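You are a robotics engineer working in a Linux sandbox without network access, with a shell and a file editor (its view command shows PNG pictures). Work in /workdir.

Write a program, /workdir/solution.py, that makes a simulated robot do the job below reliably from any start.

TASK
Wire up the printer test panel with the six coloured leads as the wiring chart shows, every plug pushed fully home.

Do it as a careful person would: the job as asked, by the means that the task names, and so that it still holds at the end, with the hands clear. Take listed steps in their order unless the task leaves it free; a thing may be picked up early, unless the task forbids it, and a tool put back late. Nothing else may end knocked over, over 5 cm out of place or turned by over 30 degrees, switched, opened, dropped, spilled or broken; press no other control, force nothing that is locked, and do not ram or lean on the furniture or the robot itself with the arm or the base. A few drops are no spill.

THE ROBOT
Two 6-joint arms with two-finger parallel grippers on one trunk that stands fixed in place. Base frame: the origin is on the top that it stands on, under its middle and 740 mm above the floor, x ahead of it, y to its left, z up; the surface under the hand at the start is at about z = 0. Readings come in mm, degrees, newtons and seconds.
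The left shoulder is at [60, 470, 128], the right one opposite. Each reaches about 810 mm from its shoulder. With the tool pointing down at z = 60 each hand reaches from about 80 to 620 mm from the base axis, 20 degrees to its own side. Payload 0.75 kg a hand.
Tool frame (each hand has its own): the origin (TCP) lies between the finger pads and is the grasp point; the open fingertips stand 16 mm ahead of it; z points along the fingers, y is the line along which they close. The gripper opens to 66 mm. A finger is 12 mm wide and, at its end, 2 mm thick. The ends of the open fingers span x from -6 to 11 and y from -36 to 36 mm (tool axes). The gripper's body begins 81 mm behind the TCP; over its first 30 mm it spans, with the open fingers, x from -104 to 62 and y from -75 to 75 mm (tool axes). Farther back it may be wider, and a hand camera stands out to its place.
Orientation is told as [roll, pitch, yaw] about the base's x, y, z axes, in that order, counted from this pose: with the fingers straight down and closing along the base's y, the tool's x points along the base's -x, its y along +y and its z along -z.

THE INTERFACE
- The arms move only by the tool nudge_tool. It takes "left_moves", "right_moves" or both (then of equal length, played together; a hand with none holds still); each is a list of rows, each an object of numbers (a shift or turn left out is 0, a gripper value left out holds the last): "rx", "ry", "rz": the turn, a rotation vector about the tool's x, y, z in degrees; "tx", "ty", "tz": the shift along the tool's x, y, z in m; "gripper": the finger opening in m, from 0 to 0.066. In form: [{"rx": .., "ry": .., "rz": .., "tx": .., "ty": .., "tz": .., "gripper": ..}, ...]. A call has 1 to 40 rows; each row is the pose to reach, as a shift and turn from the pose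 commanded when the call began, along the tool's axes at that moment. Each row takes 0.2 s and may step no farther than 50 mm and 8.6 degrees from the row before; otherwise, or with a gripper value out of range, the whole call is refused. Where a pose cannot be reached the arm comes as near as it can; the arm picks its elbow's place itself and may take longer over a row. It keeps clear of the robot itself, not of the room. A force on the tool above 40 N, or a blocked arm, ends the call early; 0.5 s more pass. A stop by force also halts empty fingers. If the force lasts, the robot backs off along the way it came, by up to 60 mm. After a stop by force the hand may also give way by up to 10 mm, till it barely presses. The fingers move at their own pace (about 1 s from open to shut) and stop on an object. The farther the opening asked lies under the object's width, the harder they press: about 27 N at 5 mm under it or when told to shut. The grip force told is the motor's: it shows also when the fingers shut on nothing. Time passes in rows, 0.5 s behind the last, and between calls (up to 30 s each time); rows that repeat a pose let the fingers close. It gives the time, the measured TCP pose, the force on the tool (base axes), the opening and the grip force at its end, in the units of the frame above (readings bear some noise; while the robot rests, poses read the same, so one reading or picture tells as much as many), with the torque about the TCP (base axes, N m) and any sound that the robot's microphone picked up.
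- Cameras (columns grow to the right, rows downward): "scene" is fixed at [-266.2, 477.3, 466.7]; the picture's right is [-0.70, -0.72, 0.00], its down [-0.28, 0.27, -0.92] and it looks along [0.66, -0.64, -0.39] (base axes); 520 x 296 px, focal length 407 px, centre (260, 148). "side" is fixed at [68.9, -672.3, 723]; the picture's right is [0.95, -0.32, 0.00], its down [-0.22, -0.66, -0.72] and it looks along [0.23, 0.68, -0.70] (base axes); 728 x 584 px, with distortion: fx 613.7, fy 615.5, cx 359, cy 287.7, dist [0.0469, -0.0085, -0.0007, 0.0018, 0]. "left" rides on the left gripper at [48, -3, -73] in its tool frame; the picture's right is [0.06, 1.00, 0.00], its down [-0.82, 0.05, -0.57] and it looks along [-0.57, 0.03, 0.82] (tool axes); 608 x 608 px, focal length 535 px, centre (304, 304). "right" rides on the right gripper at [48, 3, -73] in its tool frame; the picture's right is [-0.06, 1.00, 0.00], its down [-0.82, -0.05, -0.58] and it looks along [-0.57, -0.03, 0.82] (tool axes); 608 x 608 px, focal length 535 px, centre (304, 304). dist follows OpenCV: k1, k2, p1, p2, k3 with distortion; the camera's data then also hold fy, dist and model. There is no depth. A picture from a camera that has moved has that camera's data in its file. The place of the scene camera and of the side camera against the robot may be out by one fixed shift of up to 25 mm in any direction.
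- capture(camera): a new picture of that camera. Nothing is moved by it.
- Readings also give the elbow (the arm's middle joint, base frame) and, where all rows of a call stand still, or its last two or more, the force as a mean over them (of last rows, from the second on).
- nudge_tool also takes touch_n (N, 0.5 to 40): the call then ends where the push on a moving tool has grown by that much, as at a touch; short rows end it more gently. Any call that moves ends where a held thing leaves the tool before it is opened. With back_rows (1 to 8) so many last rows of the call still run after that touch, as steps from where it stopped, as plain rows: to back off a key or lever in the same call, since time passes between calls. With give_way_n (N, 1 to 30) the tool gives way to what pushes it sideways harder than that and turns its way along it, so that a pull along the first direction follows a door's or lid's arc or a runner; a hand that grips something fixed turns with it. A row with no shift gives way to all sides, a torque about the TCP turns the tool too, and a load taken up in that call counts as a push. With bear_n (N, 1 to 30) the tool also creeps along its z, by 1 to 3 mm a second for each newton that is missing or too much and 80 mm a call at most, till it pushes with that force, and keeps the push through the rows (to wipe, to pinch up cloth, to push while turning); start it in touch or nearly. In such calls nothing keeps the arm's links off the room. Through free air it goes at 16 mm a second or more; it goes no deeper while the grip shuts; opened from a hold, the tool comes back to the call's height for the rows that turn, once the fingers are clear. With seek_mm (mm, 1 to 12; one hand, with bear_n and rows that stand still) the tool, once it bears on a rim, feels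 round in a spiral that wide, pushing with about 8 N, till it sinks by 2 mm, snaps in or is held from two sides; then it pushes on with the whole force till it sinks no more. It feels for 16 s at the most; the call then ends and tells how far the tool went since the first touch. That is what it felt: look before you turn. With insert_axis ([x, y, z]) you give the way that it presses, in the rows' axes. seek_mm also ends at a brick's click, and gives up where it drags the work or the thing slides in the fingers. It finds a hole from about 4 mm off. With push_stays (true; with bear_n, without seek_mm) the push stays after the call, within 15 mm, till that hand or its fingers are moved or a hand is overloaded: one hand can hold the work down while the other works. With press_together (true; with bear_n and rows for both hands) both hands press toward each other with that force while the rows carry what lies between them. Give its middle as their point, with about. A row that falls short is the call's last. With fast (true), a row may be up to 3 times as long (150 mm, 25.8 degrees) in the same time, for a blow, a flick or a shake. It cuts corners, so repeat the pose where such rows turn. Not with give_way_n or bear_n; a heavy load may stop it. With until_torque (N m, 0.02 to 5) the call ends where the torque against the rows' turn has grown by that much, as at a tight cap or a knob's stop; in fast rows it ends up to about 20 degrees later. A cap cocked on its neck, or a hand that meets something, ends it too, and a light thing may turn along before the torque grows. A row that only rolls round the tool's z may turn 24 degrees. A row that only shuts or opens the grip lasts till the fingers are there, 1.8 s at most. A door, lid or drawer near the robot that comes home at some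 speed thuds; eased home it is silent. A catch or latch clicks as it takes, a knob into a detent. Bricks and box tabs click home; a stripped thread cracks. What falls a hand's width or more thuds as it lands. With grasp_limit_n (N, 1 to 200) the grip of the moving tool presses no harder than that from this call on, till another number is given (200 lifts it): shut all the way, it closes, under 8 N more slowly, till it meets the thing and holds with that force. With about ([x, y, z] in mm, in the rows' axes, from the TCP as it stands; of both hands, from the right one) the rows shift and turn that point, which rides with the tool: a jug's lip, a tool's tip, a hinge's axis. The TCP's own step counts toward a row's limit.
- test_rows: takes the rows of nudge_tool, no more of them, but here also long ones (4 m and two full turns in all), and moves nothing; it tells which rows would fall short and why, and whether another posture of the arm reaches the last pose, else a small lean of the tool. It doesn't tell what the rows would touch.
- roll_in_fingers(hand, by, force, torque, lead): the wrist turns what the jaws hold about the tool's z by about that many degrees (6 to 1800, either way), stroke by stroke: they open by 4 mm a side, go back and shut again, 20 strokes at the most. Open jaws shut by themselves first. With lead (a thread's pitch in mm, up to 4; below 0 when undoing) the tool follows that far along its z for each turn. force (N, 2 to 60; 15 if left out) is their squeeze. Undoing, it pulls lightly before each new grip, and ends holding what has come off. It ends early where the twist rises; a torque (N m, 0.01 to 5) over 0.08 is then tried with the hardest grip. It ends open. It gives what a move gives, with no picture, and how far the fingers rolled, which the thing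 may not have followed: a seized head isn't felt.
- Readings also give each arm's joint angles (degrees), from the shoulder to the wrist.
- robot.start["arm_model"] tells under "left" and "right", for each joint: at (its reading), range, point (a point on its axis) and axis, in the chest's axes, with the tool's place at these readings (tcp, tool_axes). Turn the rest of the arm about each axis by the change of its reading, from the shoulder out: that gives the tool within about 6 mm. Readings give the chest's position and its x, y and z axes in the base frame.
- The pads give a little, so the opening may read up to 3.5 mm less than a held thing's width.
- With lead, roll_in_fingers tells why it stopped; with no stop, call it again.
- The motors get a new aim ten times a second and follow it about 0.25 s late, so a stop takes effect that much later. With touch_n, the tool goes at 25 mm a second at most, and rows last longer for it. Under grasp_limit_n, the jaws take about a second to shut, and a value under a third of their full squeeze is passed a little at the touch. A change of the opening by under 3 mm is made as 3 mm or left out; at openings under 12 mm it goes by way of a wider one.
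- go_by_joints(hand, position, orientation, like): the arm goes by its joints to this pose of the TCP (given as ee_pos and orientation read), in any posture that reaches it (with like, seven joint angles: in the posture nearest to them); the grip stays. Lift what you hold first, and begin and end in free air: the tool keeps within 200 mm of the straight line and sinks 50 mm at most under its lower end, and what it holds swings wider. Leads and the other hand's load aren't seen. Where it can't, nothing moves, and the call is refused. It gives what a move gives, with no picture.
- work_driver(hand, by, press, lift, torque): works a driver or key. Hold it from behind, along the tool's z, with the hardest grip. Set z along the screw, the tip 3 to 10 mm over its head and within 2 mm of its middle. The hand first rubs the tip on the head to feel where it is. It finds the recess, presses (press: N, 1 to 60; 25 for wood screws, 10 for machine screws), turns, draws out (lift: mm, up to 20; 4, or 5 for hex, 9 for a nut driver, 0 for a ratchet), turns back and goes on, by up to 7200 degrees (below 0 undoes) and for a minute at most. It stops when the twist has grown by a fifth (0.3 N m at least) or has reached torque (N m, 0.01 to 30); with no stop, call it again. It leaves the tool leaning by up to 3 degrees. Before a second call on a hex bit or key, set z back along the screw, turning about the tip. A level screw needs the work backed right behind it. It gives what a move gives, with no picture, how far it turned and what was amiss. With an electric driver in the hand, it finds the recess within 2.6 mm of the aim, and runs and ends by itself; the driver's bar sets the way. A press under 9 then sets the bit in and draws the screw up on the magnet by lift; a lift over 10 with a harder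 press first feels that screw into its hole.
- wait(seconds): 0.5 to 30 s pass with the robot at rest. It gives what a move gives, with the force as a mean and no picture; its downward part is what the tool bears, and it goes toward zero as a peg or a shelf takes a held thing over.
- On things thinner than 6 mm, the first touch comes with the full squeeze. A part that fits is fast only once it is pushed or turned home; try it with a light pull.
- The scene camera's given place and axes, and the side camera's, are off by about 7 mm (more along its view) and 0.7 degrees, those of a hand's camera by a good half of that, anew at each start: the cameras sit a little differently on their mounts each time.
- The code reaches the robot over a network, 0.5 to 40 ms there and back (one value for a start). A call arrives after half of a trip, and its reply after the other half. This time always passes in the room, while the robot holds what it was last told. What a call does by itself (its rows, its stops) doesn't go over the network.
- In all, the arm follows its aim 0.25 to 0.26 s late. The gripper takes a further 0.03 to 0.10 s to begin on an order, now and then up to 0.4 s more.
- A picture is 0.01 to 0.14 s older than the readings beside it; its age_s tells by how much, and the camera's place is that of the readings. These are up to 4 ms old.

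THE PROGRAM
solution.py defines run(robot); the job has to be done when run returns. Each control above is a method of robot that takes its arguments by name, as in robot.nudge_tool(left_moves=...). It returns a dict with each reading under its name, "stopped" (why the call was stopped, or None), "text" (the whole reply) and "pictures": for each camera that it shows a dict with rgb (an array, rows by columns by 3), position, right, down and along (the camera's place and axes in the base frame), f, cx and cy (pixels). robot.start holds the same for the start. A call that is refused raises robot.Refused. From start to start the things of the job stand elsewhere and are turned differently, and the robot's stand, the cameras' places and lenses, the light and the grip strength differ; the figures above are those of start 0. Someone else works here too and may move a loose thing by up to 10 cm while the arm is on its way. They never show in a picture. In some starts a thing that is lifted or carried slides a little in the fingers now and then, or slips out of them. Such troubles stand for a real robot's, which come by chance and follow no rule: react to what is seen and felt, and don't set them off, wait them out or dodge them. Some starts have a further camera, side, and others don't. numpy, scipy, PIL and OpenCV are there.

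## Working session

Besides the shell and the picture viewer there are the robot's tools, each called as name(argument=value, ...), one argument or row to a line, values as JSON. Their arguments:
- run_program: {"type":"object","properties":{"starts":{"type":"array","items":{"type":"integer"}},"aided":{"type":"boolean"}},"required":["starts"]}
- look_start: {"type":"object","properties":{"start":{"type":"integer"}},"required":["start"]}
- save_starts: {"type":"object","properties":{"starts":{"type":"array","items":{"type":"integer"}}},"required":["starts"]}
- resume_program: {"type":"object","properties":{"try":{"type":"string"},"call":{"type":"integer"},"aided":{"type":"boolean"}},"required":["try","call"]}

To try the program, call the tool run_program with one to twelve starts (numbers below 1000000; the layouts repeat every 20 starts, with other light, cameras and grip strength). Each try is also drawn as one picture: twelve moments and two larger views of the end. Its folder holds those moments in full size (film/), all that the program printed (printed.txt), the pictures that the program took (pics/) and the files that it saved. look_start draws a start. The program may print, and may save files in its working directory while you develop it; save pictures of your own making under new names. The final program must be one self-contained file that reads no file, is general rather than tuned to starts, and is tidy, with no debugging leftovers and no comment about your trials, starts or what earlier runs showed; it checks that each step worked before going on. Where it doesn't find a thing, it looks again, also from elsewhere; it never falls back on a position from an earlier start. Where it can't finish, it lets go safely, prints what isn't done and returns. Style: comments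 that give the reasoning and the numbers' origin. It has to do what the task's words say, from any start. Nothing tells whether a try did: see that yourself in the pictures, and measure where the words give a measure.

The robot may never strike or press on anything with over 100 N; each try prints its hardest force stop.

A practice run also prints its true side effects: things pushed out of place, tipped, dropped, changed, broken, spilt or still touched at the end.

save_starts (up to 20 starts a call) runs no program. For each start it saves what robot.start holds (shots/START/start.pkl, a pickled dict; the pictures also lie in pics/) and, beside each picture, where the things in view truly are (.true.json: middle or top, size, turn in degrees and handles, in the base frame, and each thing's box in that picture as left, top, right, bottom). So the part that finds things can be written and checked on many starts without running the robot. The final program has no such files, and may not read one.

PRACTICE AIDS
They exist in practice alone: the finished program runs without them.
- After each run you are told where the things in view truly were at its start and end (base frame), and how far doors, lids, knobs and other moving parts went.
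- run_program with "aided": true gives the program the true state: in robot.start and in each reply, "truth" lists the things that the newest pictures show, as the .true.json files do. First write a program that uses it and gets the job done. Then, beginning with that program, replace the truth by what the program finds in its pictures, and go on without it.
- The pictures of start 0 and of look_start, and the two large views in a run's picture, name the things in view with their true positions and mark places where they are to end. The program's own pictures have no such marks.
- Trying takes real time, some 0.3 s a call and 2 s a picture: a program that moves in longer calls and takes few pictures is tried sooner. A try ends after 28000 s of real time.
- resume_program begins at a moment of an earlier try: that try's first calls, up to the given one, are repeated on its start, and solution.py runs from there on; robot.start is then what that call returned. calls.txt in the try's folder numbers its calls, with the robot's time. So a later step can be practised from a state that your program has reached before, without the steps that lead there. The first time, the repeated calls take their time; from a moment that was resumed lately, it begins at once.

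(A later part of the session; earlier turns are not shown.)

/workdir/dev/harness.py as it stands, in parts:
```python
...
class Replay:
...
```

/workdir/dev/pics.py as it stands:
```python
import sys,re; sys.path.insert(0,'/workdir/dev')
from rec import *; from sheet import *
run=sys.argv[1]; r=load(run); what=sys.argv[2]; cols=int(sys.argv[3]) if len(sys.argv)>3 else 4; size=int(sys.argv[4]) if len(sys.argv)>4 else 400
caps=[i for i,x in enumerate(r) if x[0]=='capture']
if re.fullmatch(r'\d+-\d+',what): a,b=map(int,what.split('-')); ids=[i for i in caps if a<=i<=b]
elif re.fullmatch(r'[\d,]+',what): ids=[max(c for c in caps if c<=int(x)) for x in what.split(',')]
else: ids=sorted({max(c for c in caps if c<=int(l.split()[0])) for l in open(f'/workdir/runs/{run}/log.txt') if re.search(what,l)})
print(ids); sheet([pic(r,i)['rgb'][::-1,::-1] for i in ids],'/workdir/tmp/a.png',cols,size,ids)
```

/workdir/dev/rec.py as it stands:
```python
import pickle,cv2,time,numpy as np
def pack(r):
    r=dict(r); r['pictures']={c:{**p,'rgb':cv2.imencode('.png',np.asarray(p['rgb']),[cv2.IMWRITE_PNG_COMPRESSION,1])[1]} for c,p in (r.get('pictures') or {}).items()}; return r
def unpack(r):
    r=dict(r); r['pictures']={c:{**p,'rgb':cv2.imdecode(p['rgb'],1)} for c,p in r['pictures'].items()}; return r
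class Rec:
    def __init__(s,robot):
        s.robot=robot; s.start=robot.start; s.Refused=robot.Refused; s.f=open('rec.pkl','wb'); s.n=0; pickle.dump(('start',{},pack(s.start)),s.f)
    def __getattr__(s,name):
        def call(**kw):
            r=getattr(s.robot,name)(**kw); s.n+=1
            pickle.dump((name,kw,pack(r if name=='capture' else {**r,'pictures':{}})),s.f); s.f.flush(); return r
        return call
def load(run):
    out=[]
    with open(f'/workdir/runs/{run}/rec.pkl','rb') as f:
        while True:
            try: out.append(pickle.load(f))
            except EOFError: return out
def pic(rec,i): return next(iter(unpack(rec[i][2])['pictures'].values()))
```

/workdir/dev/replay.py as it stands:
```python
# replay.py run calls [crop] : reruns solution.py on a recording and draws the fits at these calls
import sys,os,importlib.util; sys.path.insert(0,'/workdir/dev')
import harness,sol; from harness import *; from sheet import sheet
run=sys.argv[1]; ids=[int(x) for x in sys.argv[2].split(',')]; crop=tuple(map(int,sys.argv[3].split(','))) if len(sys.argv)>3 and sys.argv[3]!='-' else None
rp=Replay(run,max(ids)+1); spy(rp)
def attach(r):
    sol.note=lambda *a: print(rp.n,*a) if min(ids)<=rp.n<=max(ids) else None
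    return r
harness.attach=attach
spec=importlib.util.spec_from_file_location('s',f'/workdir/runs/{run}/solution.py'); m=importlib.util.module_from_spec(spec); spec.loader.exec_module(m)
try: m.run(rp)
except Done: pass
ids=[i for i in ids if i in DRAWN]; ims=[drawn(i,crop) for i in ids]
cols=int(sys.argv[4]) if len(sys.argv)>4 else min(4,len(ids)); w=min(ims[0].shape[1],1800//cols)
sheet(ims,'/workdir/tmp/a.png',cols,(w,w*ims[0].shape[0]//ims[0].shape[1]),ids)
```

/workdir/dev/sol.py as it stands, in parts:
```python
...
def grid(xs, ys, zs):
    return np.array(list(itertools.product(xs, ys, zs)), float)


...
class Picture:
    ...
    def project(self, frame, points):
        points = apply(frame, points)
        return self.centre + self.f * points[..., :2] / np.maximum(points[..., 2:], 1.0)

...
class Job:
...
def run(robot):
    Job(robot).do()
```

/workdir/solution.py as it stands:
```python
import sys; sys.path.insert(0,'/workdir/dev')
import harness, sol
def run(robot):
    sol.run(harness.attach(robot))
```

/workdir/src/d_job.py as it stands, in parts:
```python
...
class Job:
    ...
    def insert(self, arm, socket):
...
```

```bash
cd /workdir; cat runs/008_start4/log.txt | cut -c1-170
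```

```text
3   mount 66 0.94 [ 45.1 -10.8 -71.1 -34.9   0.1  86.2]
5   mount 45 0.93 [ 45.  -10.9 -71.2 -34.8   0.1  86.2]
7   mount 24 0.96 [ 45.  -10.8 -71.3 -34.8   0.   86.2]
11   mount 66 0.99 [ 41.8   0.8 -68.3 -35.3  -0.4  93.7]
13   mount 45 0.98 [ 41.9   0.8 -68.2 -35.4  -0.4  93.7]
15   mount 24 0.97 [ 41.8   0.9 -68.2 -35.3  -0.5  93.8]
18   search left [89, 36, -2, -8, -16, -46, -95, -110, 89, 36, 5, -17, -66, -110, -124, -129] 0.79
18 [388.1 -91.1  12.   -0.   -0.   -1.1] [-0.37 -0.15  0.1   4.22  2.87  1.03]
20   search left [235, 81, 38, -16, -62, -80, -81, -168, 235, 42, 39, 32, 1, -3, -17, -123] 0.95
20 [386.8 -89.2  12.    0.   -0.   -1.1] [-0.36 -0.42  0.34  4.25  3.05  1.26]
22   search left [317, 212, 187, 128, 116, 57, 45, -12, 316, 212, 185, 128, 116, 57, 43, -12] 1.0
22 [387.3 -89.3  12.    0.   -0.   -1. ] [-0.35 -0.42  0.35  4.2   2.99  1.25]
25   search right [154, 21, 4, -10, -23, -32, -44, -102, 154, 21, 16, 5, 2, -28, -48, -88] 0.86
25 [405.2 -78.8  12.    0.   -0.    0.8] [ 0.16 -0.35  0.12  0.09 -0.27 -0.16]
27   search right [244, 100, 80, 54, -34, -42, -77, -104, 244, 100, 80, 61, 30, -23, -51, -97] 0.92
27 [406.8 -76.6  12.    0.   -0.    1. ] [ 0.67  0.05  0.   -0.17 -0.67  0.25]
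29   search right [322, 226, 200, 128, 101, 61, 52, -90, 322, 226, 201, 128, 101, 62, 50, -79] 1.0
29 [407.5 -74.8  12.1   0.    0.    1. ] [ 1.01  0.28 -0.1  -0.34 -0.83  0.47]
34   sight right 326 0.98 surprise 1.3
34 PLUG control box Y green [-62.3  33.    4.8   0.5  -3.1   0. ] 2
34   clutter 30 0 0.0
34   ease [('right', 25, 78), ('right', 35, 98)]
36   sight right 204 1.0 surprise 1.2
36   close 35 [-62.2  33.3   3.8  -0.2  -1.1  -0. ] 121 1.0 tool [ 0.7 -0.2 37.3]
38   sight right 260 1.0 surprise 1.1
38   close 10 [-62.   33.1   4.3  -0.1   0.4   0.1] 135 1.0 tool [ 1.  -0.8  9.2]
39   down [ 0.7 -0.  -1.4  0.  -0.1 -0. ]
41   held [-0.1 -0.1  1.8  0.2  0.9 -0.2] 132 1.0 14.8
43   held [ 0.1 -0.1  1.7  0.1  0.8 -0.3] 130 0.99 14.8
45   sight left 171 0.96 surprise 1.4
47   held [ 0.1 -0.2  1.7  0.2  0.7 -0.3] 130 0.99 14.8
47   sight right 67 1.0 surprise 0.8
47 LINE [-23.8  -2.2  10.5] fix [-0.7  0.   0.2 -0.1  0.2  0. ]
49   held [-0.  -0.2  1.7  0.1  0.7 -0.3] 127 0.97 14.8
49   sight right 79 1.0 surprise 1.3
49 LINE [-13.3   2.2   2.6] fix [-1.   0.   0.5 -0.2  0.2  0.2]
50   near [-7.7  0.9 -0.9]
51   near [-4.2  0.5  0.1]
53   held [ 0.  -0.1  1.4  0.3  3.5 -0. ] 110 1.0 14.8
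53   touch [ 1.4  1.1 -1. ] [-3.  -4.8  0.7]
55   held [-0.  -0.1  1.5  0.2  3.7 -0. ] 110 1.0 14.8
55   touch [ 2.8 -0.5 -1.1] [-0.2  5.8 -3. ]
57   held [-0.  -0.1  1.5  0.3  3.5 -0. ] 110 1.0 14.8
57   push 7 [ 3.9 -0.2 -1.2] [-10.4  -3.9   1.1]
59   held [-0.1 -0.1  1.6  0.2  3.4 -0.1] 108 0.98 14.8
59   push 12 [ 6.6  0.1 -1. ] [-12.6  -0.1  -1.3]
61   held [-0.1 -0.1  1.5  0.1  3.5 -0. ] 110 1.0 14.8
61   push 17 [ 8.6  0.1 -1.4] [-17.5  -1.1  -2. ]
65   sight right 386 0.9 surprise 0.3
65 SEATED control box Y 7.6 92 1.0
67   sight right 281 1.0 surprise 0.9
67 PLUG device Y green [-46.1 102.5   4.7   2.1  -2.3   5.1] 1
67   clutter 30 0 0.009
67   ease [('left', 25, 91), ('left', 35, 104)]
70   sight left 96 0.97 surprise 1.2
70   close 35 [-44.9 103.    3.7   0.6  -1.2   5. ] 112 1.0 tool [-2.5 -2.5 38.5]
72   sight left 62 1.0 surprise 1.2
72   close 10 [-45.3 103.    4.4   0.4   0.3   5. ] 123 0.98 tool [ 1.9 -1.  10.4]
73   down [-0.8  0.1 -0.4  0.1  0.3  0.1]
75   held [ 1.2  0.4  1.1 -0.1  0.2  0.5] 120 1.0 14.8
77   held [ 1.2  0.4  1.2 -0.   0.4  0.5] 118 0.98 14.8
79   sight right 226 1.0 surprise 1.5
81   held [1.2 0.5 1.2 0.6 0.3 0.9] 108 0.89 14.8
81   sight left 157 1.0 surprise 1.1
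81 LINE [-25.9  -0.2  11.3] fix [-0.2  0.7 -0.1  0.1 -0.2  0.1]
83   held [ 1.2  0.4  1.1 -0.   0.2  0.5] 116 0.96 14.8
83   sight left 143 1.0 surprise 1.2
83 LINE [-12.7  -2.2   1.3] fix [-0.   0.4  0.5  0.  -0.4 -0.1]
84   near [-7.2 -0.7 -0. ]
85   near [-4.1 -0.2 -0. ]
87   held [ 1.3  0.5  0.9  0.  -0.5  0.4] 100 0.96 14.8
87   touch [ 0.6 -0.8  0.1] [-3.7  2.5 -0.3]
89   held [ 1.4  0.7  0.8  1.2 -0.8  1.4] 97 0.95 14.8
89   touch [ 1.4 -0.5 -0.1] [-4.5 -0.9  4.4]
91   held [ 1.5  0.5  0.8  0.4 -0.8  0.5] 99 0.97 14.8
91   push 7 [ 2.2 -0.1  0.1] [-7.7 -0.5 -1.7]
93   held [ 1.5  0.7  0.7  1.2 -1.   1.4] 96 0.94 14.8
93   push 12 [4.6 1.4 0.1] [-15.7   1.6   2.9]
95   held [ 1.5  0.7  0.7  1.1 -0.9  1.6] 93 0.91 14.8
95   push 17 [8.1 2.  0.3] [-17.5  -0.7   1.4]
99   sight left 148 0.78 surprise 1.9
99 SEATED device Y 7.6 86 1.0
101   sight left 225 0.97 surprise 0.6
103   sight left 102 0.76 surprise 0.7
105   sight left 157 0.91 surprise 0.6
105 PLUG control box X red [-62.2 157.    4.9  -0.   -1.3  -0.1] 2
105   clutter 30 0 0.0
105   ease [('left', 25, 65), ('left', 35, 83)]
107   sight left 135 1.0 surprise 1.4
107   close 35 [-60.8 157.2   3.8   0.2  -0.9  -0. ] 114 1.0 tool [-1.  -1.3 39.8]
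109   sight left 144 1.0 surprise 1.1
109   close 10 [-61.6 157.4   4.7   0.4   0.9   0.2] 124 1.0 tool [1.9 0.5 9. ]
110   down [-0.5 -0.9  0.1  0.  -0.2 -0.2]
112   held [ 1.   0.5 -0.2  0.1  0.9  0.1] 118 0.98 14.8
114   held [ 1.   0.5 -0.1 -0.   1.   0.1] 116 0.97 14.8
116   sight right 228 1.0 surprise 1.1
118   held [ 1.   0.6 -0.1  0.1  0.9  0.4] 112 0.95 14.8
118   sight left 126 1.0 surprise 0.7
118 LINE [-25.7  -1.9  12.2] fix [ 0.1 -0.1  0.5  0.1 -0.2  0.1]
120   held [ 1.   0.6 -0.2 -0.1  0.9  0.4] 113 0.93 14.8
120   sight left 141 0.98 surprise 0.6
120 LINE [-14.4   0.1  -1.5] fix [ 0.1  0.1  0.4 -0.  -0.1  0.1]
121   near [-8.2  1.3  0.5]
122   near [-4.1 -0.9 -0.5]
123   near [-1.8 -0.1 -0.5]
125   held [ 1.1  0.6 -0.2  0.3 -0.1  0.5] 97 0.96 14.8
125   touch [1.9 0.8 0. ] [-3.2  3.9  0.4]
127   held [ 1.3  0.7 -0.4  0.4 -0.4  0.5] 99 0.97 14.8
127   push 7 [ 3.6  1.3 -0.2] [-8.1  0.5  0.8]
129   held [ 1.3  0.8 -0.4  1.3 -0.6  1.4] 93 0.91 14.8
129   push 12 [8.5 2.  0.1] [-11.8   0.2  -1.4]
131   held [ 1.4  0.7 -0.5  0.5 -0.6  0.6] 100 0.98 14.8
131   push 17 [8.8 2.1 0.2] [-17.9   2.7   1. ]
135   sight left 217 0.95 surprise 0.9
135 SEATED control box X 7.3 86 1.0
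137   sight left 99 0.77 surprise 1.3
137 PLUG control box Z blue [-62.1 281.    4.9  -0.1  -1.3  -0. ] 2
137   clutter 30 0 0.0
137   ease [('left', 25, 5), ('left', 35, 21)]
139   sight left 216 0.95 surprise 0.8
139 FERRY [-150.    17.5    5.     0.     0.     0. ]
141   sight left 14 1.0 surprise 0.7
141   close 35 [-61.3 281.6   4.2   0.1  -0.7  -0. ] 114 1.0 tool [-0.8  0.5 33.1]
143   sight left 20 1.0 surprise 1.1
143   close 10 [-61.7 281.6   4.7   0.4   1.    0.2] 120 1.0 tool [0.4 1.9 8.7]
144   down [ 0.2  0.   0.8  0.3 -0.2 -0.2]
146   held [ 0.2  0.5 -0.5 -0.1  1.2  0.2] 112 0.93 14.8
148   held [ 0.3  0.5 -0.5 -0.   1.3  0.1] 113 0.93 14.8
150   held [ 0.3  0.5 -0.5 -0.1  1.4  0.1] 113 0.93 14.8
158   sight right 256 1.0 surprise 1.1
158 PLUG control box Z blue [-150.1   19.6    4.7    1.5   -0.7  -11.6] 2
158   clutter 30 0 0.001
158   ease [('right', 25, 108), ('right', 35, 129)]
160   sight right 218 1.0 surprise 0.7
160   close 35 [-149.6   19.4    4.5   -0.2    0.9  -11.9] 122 1.0 tool [-1.8 -0.4 36.5]
162   sight right 243 1.0 surprise 0.7
162   close 10 [-149.8   19.3    5.    -0.1    2.1  -11.8] 134 1.0 tool [2.5 0.2 9.8]
163   down [ 1.4  0.2  0.1  0.2 -0.1 -0.1]
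165   held [-1.2 -0.4  0.1 -0.2  2.1 -0.5] 129 0.96 14.8
167   held [-0.9 -0.4 -0.1 -0.3  2.1 -0.7] 125 0.94 14.8
169   sight left 144 0.96 surprise 1.2
171   held [-0.9 -0.4 -0.1 -0.2  1.8 -0.6] 128 0.96 14.8
171   sight right 82 1.0 surprise 0.7
171 LINE [-26.    1.4  12.3] fix [-0.2  0.1  0.1 -0.   0.2  0.3]
173   held [-1.  -0.4 -0.1 -0.   2.  -0.6] 128 0.96 14.8
173   sight right 117 1.0 surprise 0.7
173 LINE [-13.2   0.4   1.2] fix [-0.3 -0.2  0.2 -0.1  0.   0.1]
174   near [-8.8 -2.3 -0.8]
175   near [-3.3 -0.7 -0.4]
177   held [-1.  -0.4 -0.1 -0.2  1.6 -0.8] 107 0.96 14.8
177   touch [ 0.7 -0.4 -0.9] [-3.  -3.7  1. ]
179   held [-0.9 -0.4 -0.1 -0.1  1.6 -0.6] 105 0.94 14.8
179   touch [ 1.9 -0.1 -0.7] [-4.8 -1.9 -0.2]
181   held [-0.9 -0.4 -0.1 -0.   1.6 -0.6] 107 0.96 14.8
181   push 7 [ 2.7  0.  -0.8] [-4.3  4.6 -1.1]
183   held [-1.  -0.4 -0.1  0.   1.6 -0.4] 107 0.96 14.8
183   push 12 [ 3.4 -0.1 -0.8] [-14.9  -3.5   0.3]
185   held [-1.  -0.4 -0.  -0.   1.3 -0.5] 105 0.94 14.8
185   push 17 [ 5.7 -0.  -0.8] [-15.5   0.9  -1.8]
187   held [-1.  -0.4 -0.1 -0.2  1.5 -0.6] 102 0.91 14.8
187   push 21 [ 8.5  0.1 -0.9] [-20.2   1.1  -1.9]
191   sight right 338 0.92 surprise 0.8
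191 SEATED control box Z 7.2 95 1.0
194   sight left 140 0.81 surprise 0.8
194 PLUG device X red [-55.6 213.5   4.9  -0.2  -0.6  29.9] 1
194   clutter 30 0 0.191
194   clutter 30 -3 0.223
194   clutter 30 3 0.148
194   clutter 23 0 0.108
194   clutter 23 -3 0.145
194   clutter 23 3 0.074
194 COVERED
194   ease [('left', 25, 155), ('left', 35, 157)]
196   sight left 218 1.0 surprise 0.8
196   close 35 [-55.3 213.9   4.6  -0.6  -0.4  29.4] 114 1.0 tool [-0.4 -3.6 35.3]
198   sight left 111 0.9 surprise 1.0
198   close 10 [-55.6 213.7   4.7  -0.2   1.2  29.6] 118 1.0 tool [-0.4 -2.8 11.4]
199   down [ 0.9  0.4  2.4 -0.1 -0.4 -0.1]
201   held [-0.5  0.5 -1.9  0.1  1.6  0.5] 98 0.8 14.8
203   held [-0.7  0.5 -1.7  0.7  2.   1. ] 96 0.79 14.8
205   sight right 214 0.94 surprise 1.0
207   held [-0.5  0.6 -1.9  0.6  1.7  0.8] 93 0.78 14.8
207   sight left 102 0.98 surprise 0.6
207 LINE [-26.3  -1.2  11.4] fix [ 0.2  0.3  0.4  0.  -0.1  0. ]
209   held [-0.4  0.5 -2.   0.5  1.7  0.7] 93 0.78 14.8
209   sight left 132 1.0 surprise 1.2
209 LINE [-15.2  -0.9  -1.9] fix [ 0.6  0.6  0.3 -0.  -0.2 -0.1]
210   near [-8.9  0.7 -0.6]
211   near [-3.3  0.7  0.4]
213   held [-0.5  0.4 -1.9  0.3  1.8  0.6] 78 0.76 14.8
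213   touch [ 0.3 -1.5  0.3] [-8.7  4.2  4.1]
215   held [-0.4  0.5 -2.1  0.3  1.6  0.5] 78 0.76 14.8
215   touch [ 0.9 -0.7  0.2] [-11.1   4.1   5. ]
217   held [-0.4  0.6 -2.1  1.2  1.4  1.8] 78 0.76 14.8
217   push 7 [2.1 0.4 0.5] [-8.6  0.1  1.8]
219   held [-0.9  0.6 -1.6  2.2  2.   3.2] 86 0.84 14.8
219   push 12 [3.6 1.6 0.9] [-12.8  -0.2   1.1]
221   held [-0.6  0.8 -1.9  1.7  1.7  2.9] 80 0.78 14.8
221   push 17 [6.  1.8 0.8] [-13.5  -2.1  -1.7]
223   held [-0.3  0.8 -2.2  1.5  1.5  2.7] 85 0.83 14.8
223   push 21 [11.3  2.2  0.8] [-13.4  -4.   -4.1]
227   sight left 101 0.69 surprise 2.8
227 SEATED device X 7.4 86 1.0
229   sight left 78 0.95 surprise 0.9
231   sight left 142 0.97 surprise 1.5
231 PLUG device Z blue [-166.5  191.1    5.     0.3   -0.4   89.9] 1
231   clutter 30 0 0.182
231   clutter 30 -3 0.138
231   clutter 30 3 0.188
231   clutter 23 0 0.292
231   clutter 23 -3 0.219
231   clutter 23 3 0.3
231 COVERED
231   ease [('left', 25, 108), ('left', 35, 82)]
233   sight left 0 0.0 surprise 0.0
233   close 35 [-165.4  191.1    3.7   -0.5   -0.4   89.4] 114 1.0 tool [ 0.3 -0.1 38.2]
235   sight left 0 0.0 surprise 0.0
235   close 10 [-165.6  191.     4.2   -0.     1.2   89.9] 119 1.0 tool [ 0.  -1.4 10.3]
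236   down [-0.1 -1.2 -0.1  0.  -0.3  0. ]
238   held [-0.2  0.5  0.7 -0.1  1.1  0.6] 102 0.84 14.8
240   held [-0.4  0.5  0.9 -0.2  1.6  0.8] 111 0.92 14.8
242   sight right 233 1.0 surprise 1.1
244   held [-0.3  0.5  0.9 -0.4  1.3  0.9] 122 1.0 14.8
244   sight left 111 0.97 surprise 1.6
244 LINE [-28.9   0.8  13.2] fix [ 0.8  0.1  0.   0.1 -0.6  0.1]
246   held [-0.5  0.5  1.   0.4  1.5  1.3] 108 0.89 14.8
246   sight left 109 1.0 surprise 2.3
246 LINE [-15.5  -0.   -0.5] fix [ 1.8 -0.1  0.1 -0.1 -0.4  0.1]
247   near [-6.7 -0.7  0.7]
248   near [-5.9  0.1 -1.4]
249   near [-1.3 -0.1 -0.1]
251   held [-0.2  0.6  0.9 -0.2  0.1  0.7] 105 0.99 14.8
251   touch [ 0.  -0.8  0.1] [-5.   3.7  3. ]
253   held [-0.1  0.7  0.7  0.7 -0.1  1.4] 99 0.96 14.8
253   touch [ 0.2 -0.4  0.2] [-3.3 -3.1 -0.3]
255   held [ 0.1  0.8  0.6  0.8 -0.4  1.4] 95 0.92 14.8
255   touch [ 0.3 -0.1  0.1] [-3.7 -3.1  0.4]
257   held [ 0.3  0.8  0.4  0.8 -0.7  1.3] 95 0.92 14.8
257   touch [ 0.9 -0.1  0. ] [-6.8 -0.6  4.2]
259   held [ 0.5  0.8  0.3  0.7 -1.1  1. ] 93 0.91 14.8
259   push 7 [ 1.3  0.6 -0.1] [-11.7   4.8   3.5]
261   held [ 0.7  0.9  0.1  0.5 -1.3  0.8] 92 0.89 14.8
261   push 12 [3.3 1.7 0.2] [-14.2   3.    1.6]
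263   held [ 0.9  0.9 -0.1  0.4 -1.5  0.6] 93 0.9 14.8
263   push 17 [7.8 2.4 0.1] [-17.6   0.    1.1]
267   sight left 114 1.0 surprise 0.7
267 SEATED device Z 7.4 88 1.0
270   sight right 251 0.94 surprise 1.2
270 PLUG control box FAN white [-62.5 -33.1   5.1  -0.2  -1.2  -0.1] 2
270   clutter 30 0 0.001
270   ease [('right', 25, 160), ('right', 35, 183)]
272   sight right 204 1.0 surprise 0.5
272   close 35 [-62.3 -32.9   4.7  -0.1   0.6  -0. ] 118 1.0 tool [-1.   0.5 36.5]
274   sight right 247 1.0 surprise 0.7
274   close 10 [-62.5 -32.9   4.8  -0.1   1.2  -0.2] 128 1.0 tool [ 2.1 -0.4  9.3]
275   down [-0.7  0.1 -0.1 -0.  -0.   0.1]
277   held [ 1.5 -0.5  0.2 -0.1 -0.5 -0.5] 104 0.85 14.8
279   held [ 1.5 -0.5  0.2 -0.  -0.4 -0.5] 110 0.89 14.8
281   sight left 88 0.94 surprise 0.8
283   held [ 1.5 -0.5  0.1 -0.1  0.4 -0.6] 106 0.87 14.8
283   sight right 62 1.0 surprise 0.9
283 LINE [-24.6  -0.5  12.8] fix [-0.9  0.   0.2 -0.   0.1 -0. ]
285   held [ 1.4 -0.5  0.2 -0.2 -0.3 -0.6] 101 0.83 14.8
285   sight right 94 1.0 surprise 0.4
285 LINE [-14.    1.6  -1.2] fix [-0.3  0.   0.1 -0.  -0.   0.1]
286   near [-7.3  1.2 -0.3]
287   near [-3.6 -0.2  0. ]
289   held [ 1.5 -0.5  0.1  0.1 -0.2 -0.5] 94 0.84 14.8
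289   touch [ 1.2 -0.2 -0.4] [-4.  -1.6  0.4]
291   held [ 1.5 -0.5  0.1 -0.1 -0.2 -0.5] 90 0.81 14.8
291   push 7 [ 2.2 -0.2 -0.3] [-7.2 -1.2 -1.2]
293   held [ 1.6 -0.5 -0.  -0.1 -0.1 -0.5] 104 0.95 14.8
293   push 12 [ 4.6 -0.  -0.6] [-12.1   0.3  -0.5]
295   held [ 1.7 -0.4 -0.   0.3 -0.5 -0.2] 98 0.88 14.8
295   push 17 [ 7.9  0.2 -0.4] [-12.4   2.4  -3.4]
299   sight right 296 0.92 surprise 0.7
299 SEATED control box FAN 7.1 90 1.0
301   sight right 213 0.93 surprise 0.9
301 PLUG device FAN white [ -46.7 -102.3    5.2    4.    -2.    -3.7] 1
301   clutter 30 0 0.0
301   ease [('right', 25, 219), ('right', 35, 241)]
303   sight right 82 0.95 surprise 0.5
303   close 35 [ -46.7 -102.4    4.8    0.1    0.5   -4. ] 114 0.94 tool [ 0.5 -0.5 35.7]
305   sight right 101 1.0 surprise 0.5
305   close 10 [ -47.  -102.4    5.    -0.     1.4   -4. ] 125 1.0 tool [ 0.6  0.8 10.6]
306   down [-0.7 -0.2 -0.5  0.1  0.1 -0.1]
308   held [ 0.8 -0.5  0.4 -0.   0.9 -0.5] 99 0.8 14.8
310   held [ 1.2 -0.4  0.1  0.3  0.9 -0. ] 105 0.85 14.8
312   sight left 82 0.87 surprise 0.7
314   held [ 1.1 -0.5  0.2  0.1  0.8 -0.4] 107 0.87 14.8
314   sight right 116 1.0 surprise 2.0
314 LINE [-23.6   0.3  11.3] fix [-0.6 -0.3 -0.4 -0.2 -0.6 -0.2]
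316   held [ 1.  -0.5  0.3  0.1  0.6 -0.4] 108 0.88 14.8
316   sight right 110 1.0 surprise 1.7
316 LINE [-15.5  -0.5  -0.8] fix [-0.   0.  -0.2 -0.2 -0.8 -0.4]
317   near [-7.5 -0.1 -0.9]
318   near [-3.7 -0.3  0.2]
320   held [ 1.1 -0.5  0.2 -0.1  0.  -0.9] 100 0.89 14.8
320   touch [ 0.3 -0.1  0.2] [-5.5 -1.8  2.7]
322   held [ 1.2 -0.5  0.1  0.2  0.  -0.5] 99 0.88 14.8
322   touch [1.7 0.  0.5] [-7.9  0.1  0.4]
324   held [ 1.2 -0.5  0.1  0.   0.1 -0.7] 101 0.9 14.8
324   push 7 [1.8 0.  0.3] [-7.4 -0.6  5.2]
326   held [ 1.2 -0.5  0.1  0.  -0.1 -0.8] 101 0.9 14.8
326   push 12 [2.  0.  0.5] [-9.9  1.5  2.8]
328   held [ 1.2 -0.5  0.1  0.2  0.  -0.6] 98 0.88 14.8
328   push 17 [2.8 0.  0.1] [-13.7   1.9   1.8]
330   held [ 1.2 -0.5  0.2  0.1 -0.3 -0.7] 100 0.89 14.8
330   push 21 [ 4.  -0.2  0.3] [-17.    1.9   0.2]
332   held [ 1.2 -0.3 -0.   0.8  0.7  0.2] 101 0.93 14.8
332   push 25 [ 9.4 -0.2  0.4] [-14.8   0.7  -3.6]
336   sight right 67 0.35 surprise 8.0
336 SETBACK the panel is not seen where it was
338   sight left 60 0.64 surprise 1.7
340   sight right 203 0.95 surprise 2.9
342   sight right 217 0.93 surprise 2.3
344   sight right 144 0.83 surprise 1.4
346   sight right 180 0.91 surprise 1.3
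346 PLUG control box STOP orange [ -63.  -157.     5.3   -0.    -0.8   -0.1] 2
346   clutter 30 0 0.0
346   ease [('right', 25, 183), ('right', 35, 209)]
348   sight right 94 1.0 surprise 1.8
348   close 35 [ -61.7 -157.     4.6   -0.     0.     0. ] 117 1.0 tool [-0.6  1.9 36.7]
350   sight right 104 0.85 surprise 1.0
350   close 10 [ -61.9 -157.3    4.6    0.1    0.8    0.1] 126 1.0 tool [1.3 0.7 8.4]
351   down [-1.1 -0.5  0.1  0.1  0.1 -0.1]
353   held [ 0.7 -0.5 -0.  -0.2  0.4 -0.6] 121 0.97 14.8
355   held [ 0.8 -0.5 -0.1 -0.   0.7 -0.5] 120 0.97 14.8
357   sight left 56 0.6 surprise 1.2
357 SETBACK the panel is not seen where it was
359   sight left 56 0.6 surprise 1.2
360   search left [87, 1, 1, -25, -28, -29, -37, -55, 87, 57, -6, -17, -22, -25, -31, -45] 0.96
360 MOVED [412.3 -75.4  11.9   0.1  -0.1   1.3]
363   held [ 0.6 -0.5 -0.  -0.2  0.2 -0.7] 120 0.96 14.8
365   held [ 0.8 -0.5 -0.1 -0.3  0.5 -0.6] 120 0.96 14.8
372   sight right 226 0.93 surprise 1.0
374   sight right 223 0.93 surprise 0.9
374 PLUG control box STOP orange [-76.8 -60.7   5.3  -8.4   8.3  -9.8] 2
374   clutter 30 0 0.056
374   clutter 30 -3 0.032
374   clutter 30 3 0.094
374   clutter 23 0 0.065
374   clutter 23 -3 0.049
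374   clutter 23 3 0.087
374 COVERED
374   ease [('right', 25, 183), ('right', 35, 208)]
376   sight right 117 1.0 surprise 0.6
376   close 35 [-78.1 -61.2  11.  -29.2  19.3  -8.8] 77 0.84 tool [ 0.9  2.6 30.4]
378   sight right 128 1.0 surprise 0.6
378   close 10 [-78.  -61.2  11.3 -30.7  20.1  -8.7] 91 1.0 tool [0.7 1.1 9.9]
379   down [ 0.8  0.3  0.6  0.1  0.2 -0.2]
381   held [-0.8 -0.2 -1.7 -2.   7.2 -0.3] 20 0.17 17.4
381 SETBACK the orange plug is not in the fingers
383   sight left 93 0.99 surprise 0.7
385   held [-0.6 -0.1 -2.  -0.6  6.5 -0.7] 19 0.16 17.4
```

View /workdir/runs/008_start4/film.png

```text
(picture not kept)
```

```bash
cd /workdir; ls runs/008_start4 runs/008_start4/pics | head -30; ls runs/008_start4/pics | wc -l; cd dev; python3 pics.py 008_start4 67,101,137,158,194,231,270,301,336,346,374,376 4 450
```

```text
runs/008_start4:
calls.txt
film
film.png
log.txt
pics
printed.txt
rec.pkl
solution.py

runs/008_start4/pics:
000_left.json
000_left.png
000_right.json
000_right.png
000_scene.json
000_scene.png
000_side.json
000_side.png
003_left.json
003_left.png
005_left.json
005_left.png
008_left.json
008_left.png
012_right.json
012_right.png
015_right.json
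015_right.png
017_right.json
328
[67, 101, 137, 158, 194, 231, 270, 301, 336, 346, 374, 376]
```

View /workdir/tmp/a.png

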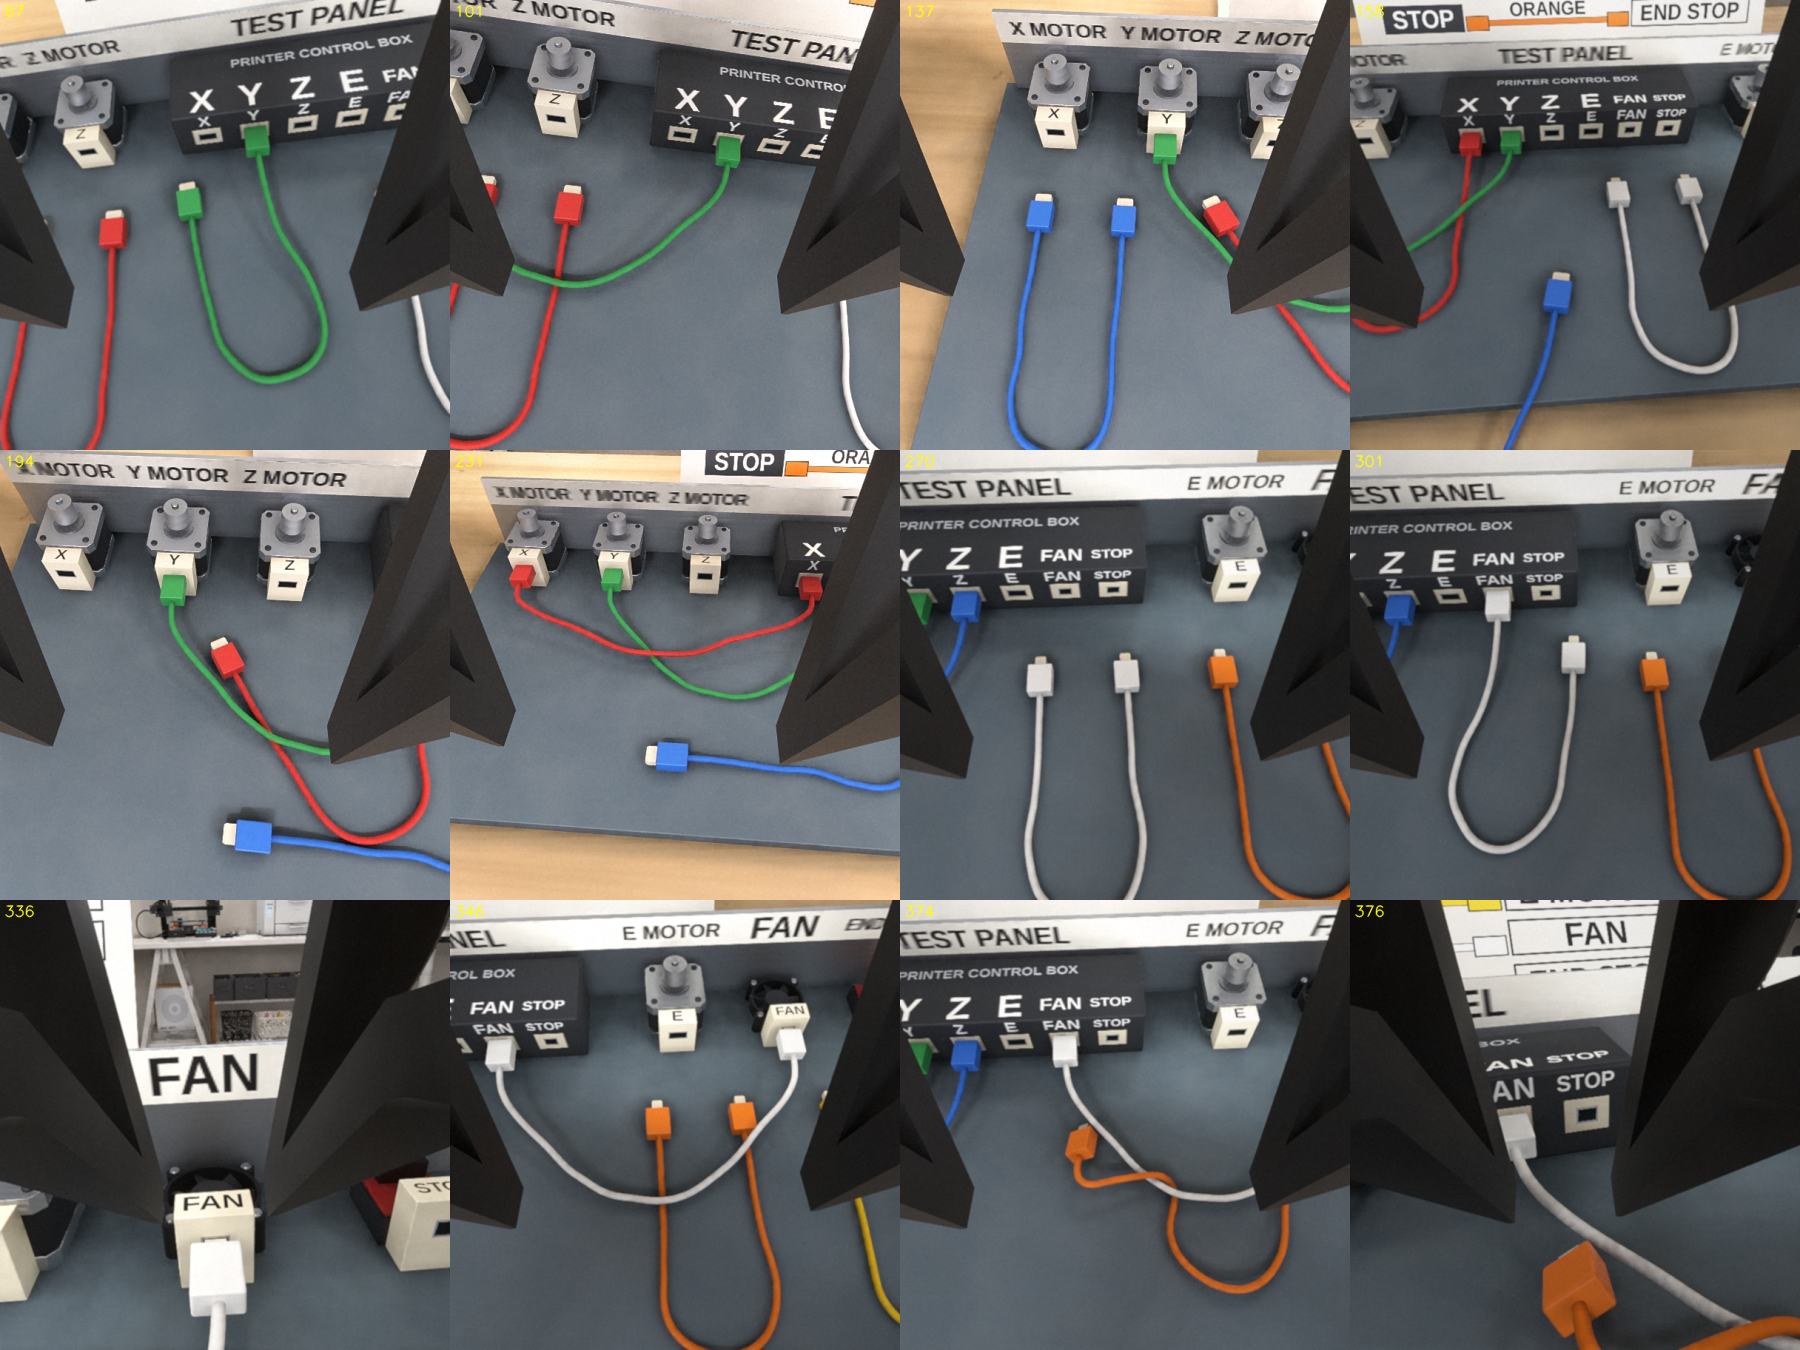

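```bash
cd /workdir/dev; python3 replay.py 008_start4 103,137,194,338,357,227 0,0,608,330 2 | grep -E "^(103|137|194|338|357|227) .*sight"; python3 - <<'E'
import pickle,numpy as np
s=pickle.load(open('/workdir/shots/4/start.pkl','rb'))
for k in ('left','right'): print(k,s['arm_model'][k]['range'],s['arm_model'][k]['at'])
E
```

```text
103   sight left 102 0.76 surprise 0.7
137   sight left 99 0.77 surprise 1.3
194   sight left 140 0.81 surprise 0.8
227   sight left 101 0.69 surprise 2.8
338   sight left 60 0.64 surprise 1.7
357   sight left 56 0.6 surprise 1.2
left [[-175.0, 175.0], [-104.0, 70.0], [0.0, 0.0], [2.0, 178.0], [-175.0, 175.0], [-105.0, 126.0], [-175.0, 175.0]] [52.07, 17.53, 0.0, 66.34, 0.02, 97.52, 51.68]
right [[-175.0, 175.0], [-104.0, 70.0], [0.0, 0.0], [2.0, 178.0], [-175.0, 175.0], [-105.0, 126.0], [-175.0, 175.0]] [50.2, 7.78, 0.0, 71.68, 0.04, 101.74, 49.88]
```

View /workdir/tmp/a.png

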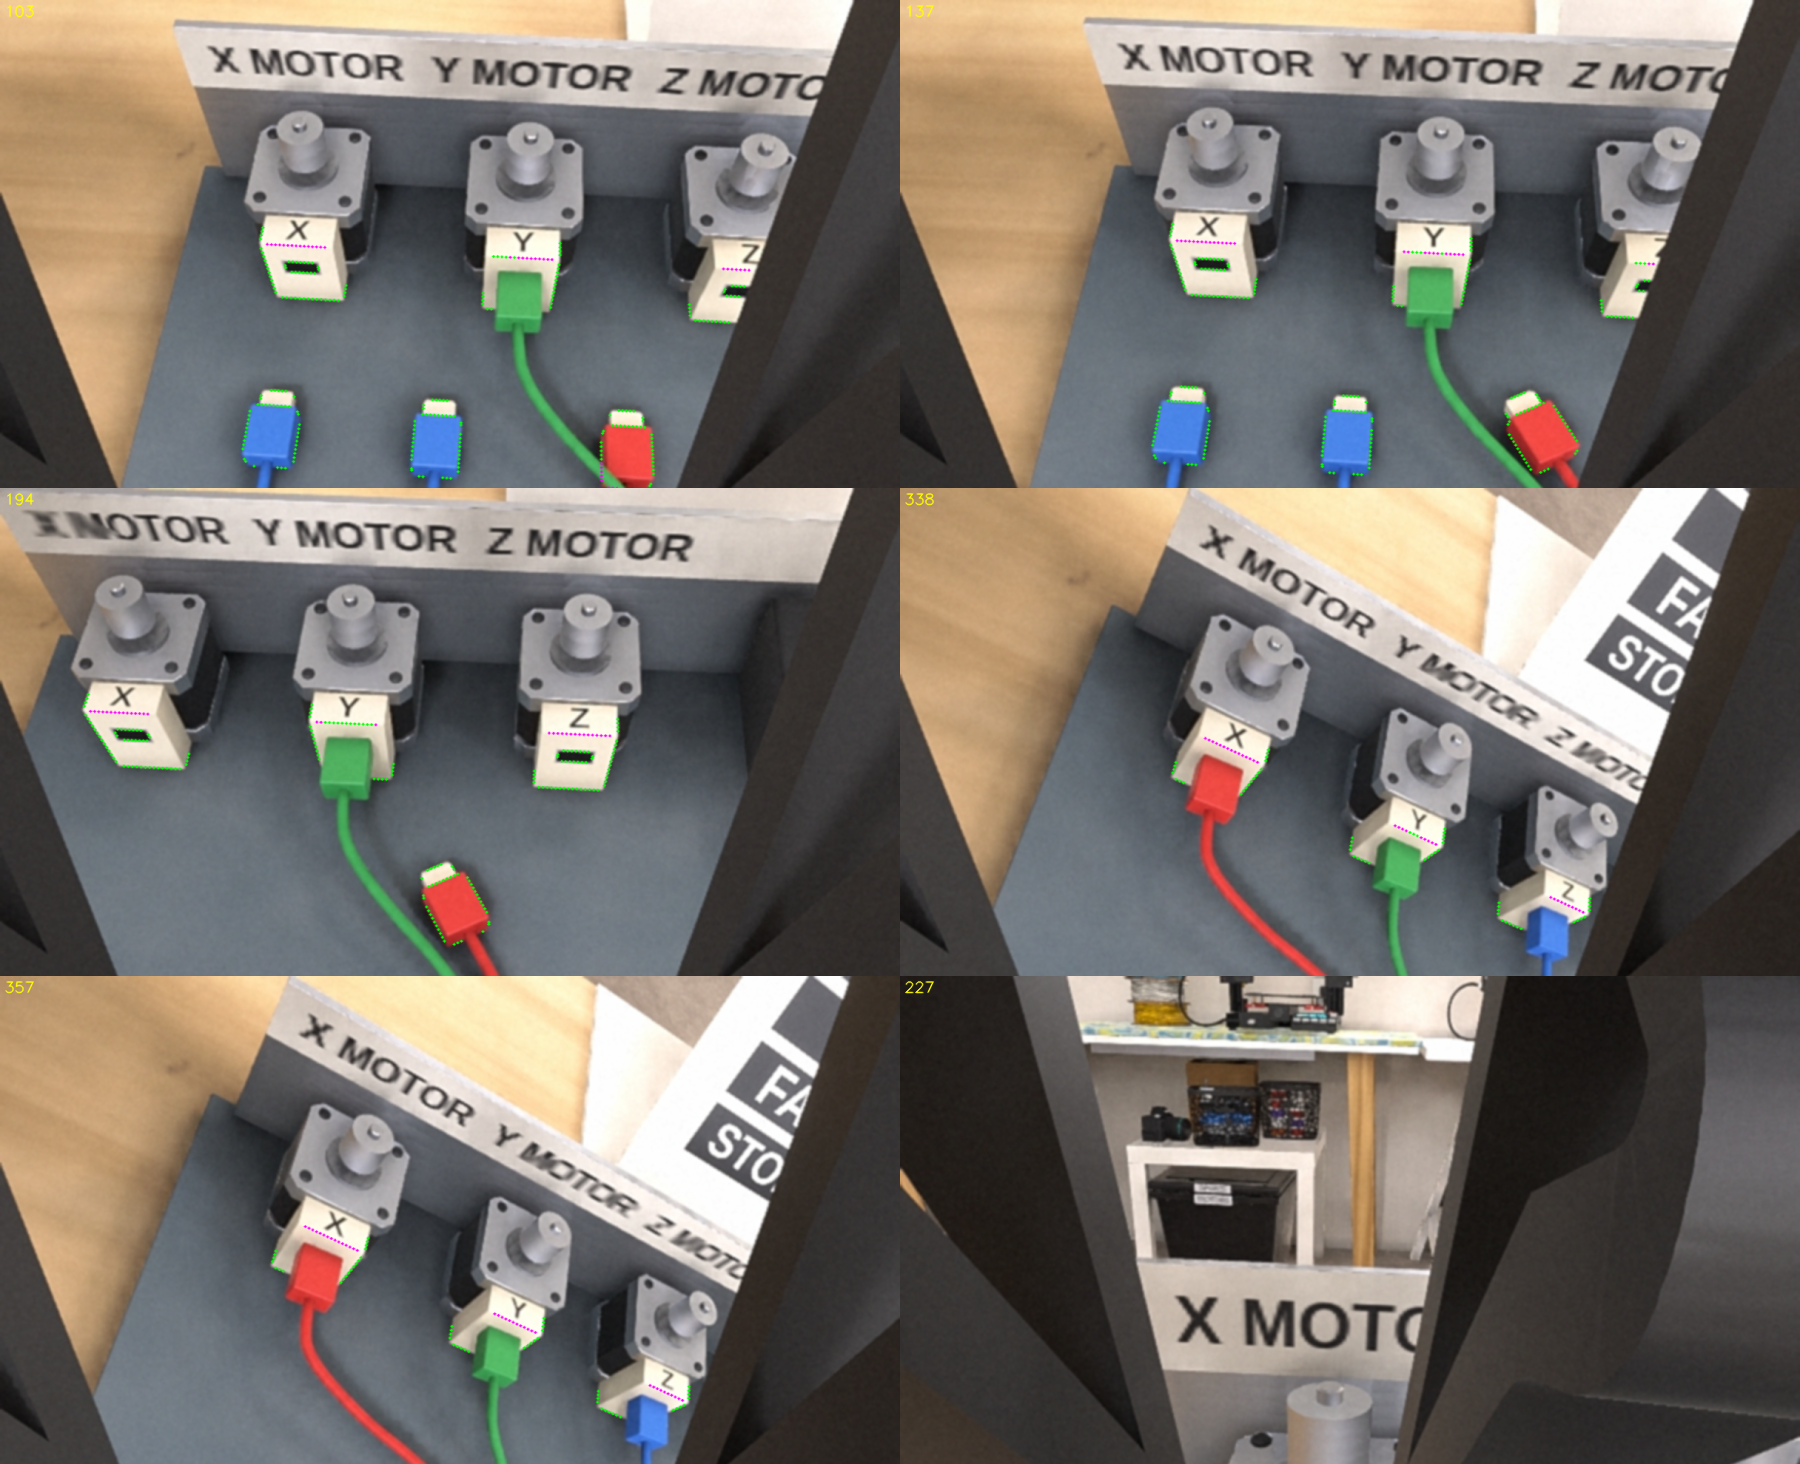

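```bash
cd /workdir/dev; cat > /workdir/tmp/m.py <<'E'
import sys; sys.path.insert(0,'/workdir/dev')
import harness,sol,cv2,numpy as np; from harness import *
rp=Replay('008_start4',272); S={}
real=sol.Job.sight
def sight(s,arm,p,share=0.6):
    r=real(s,arm,p,share); S[rp.n]=(p,r); return r
sol.Job.sight=sight
try: sol.run(rp)
except Done: pass
import pickle; pickle.dump(S,open('/workdir/tmp/S.pkl','wb'))
ims=[]
for n in (67,194):
    p,F=S[n]; im=cv2.resize(p.rgb.clip(0,255).astype(np.uint8),None,fx=2,fy=2,interpolation=cv2.INTER_CUBIC)
    def dot(P,c):
        for q in p.project(F,P): cv2.circle(im,(int(q[0]*2),int(q[1]*2)),2,c,-1)
    ys=np.arange(-100,380,8)
    dot(sol.grid((68,),ys,(0,)),(255,0,0)); dot(sol.grid((68,),ys,(60,)),(0,255,0)); dot(sol.grid((68,),ys,(70,)),(0,0,255)); dot(sol.grid((68,),ys,(80,)),(255,0,255))
    dot(sol.grid((34,),(175,255,335),(40,50,60,70)),(255,0,0)); dot(sol.grid((0,),np.arange(-110,111,5),(0,40)),(255,255,0))
    ims.append(im[::-1,::-1][:600])
cv2.imwrite('/workdir/tmp/a.png',np.vstack(ims)[...,::-1])
E
python3 /workdir/tmp/m.py
```

```text
Chart: X red, Y green, Z blue, E yellow, FAN white, STOP orange
```

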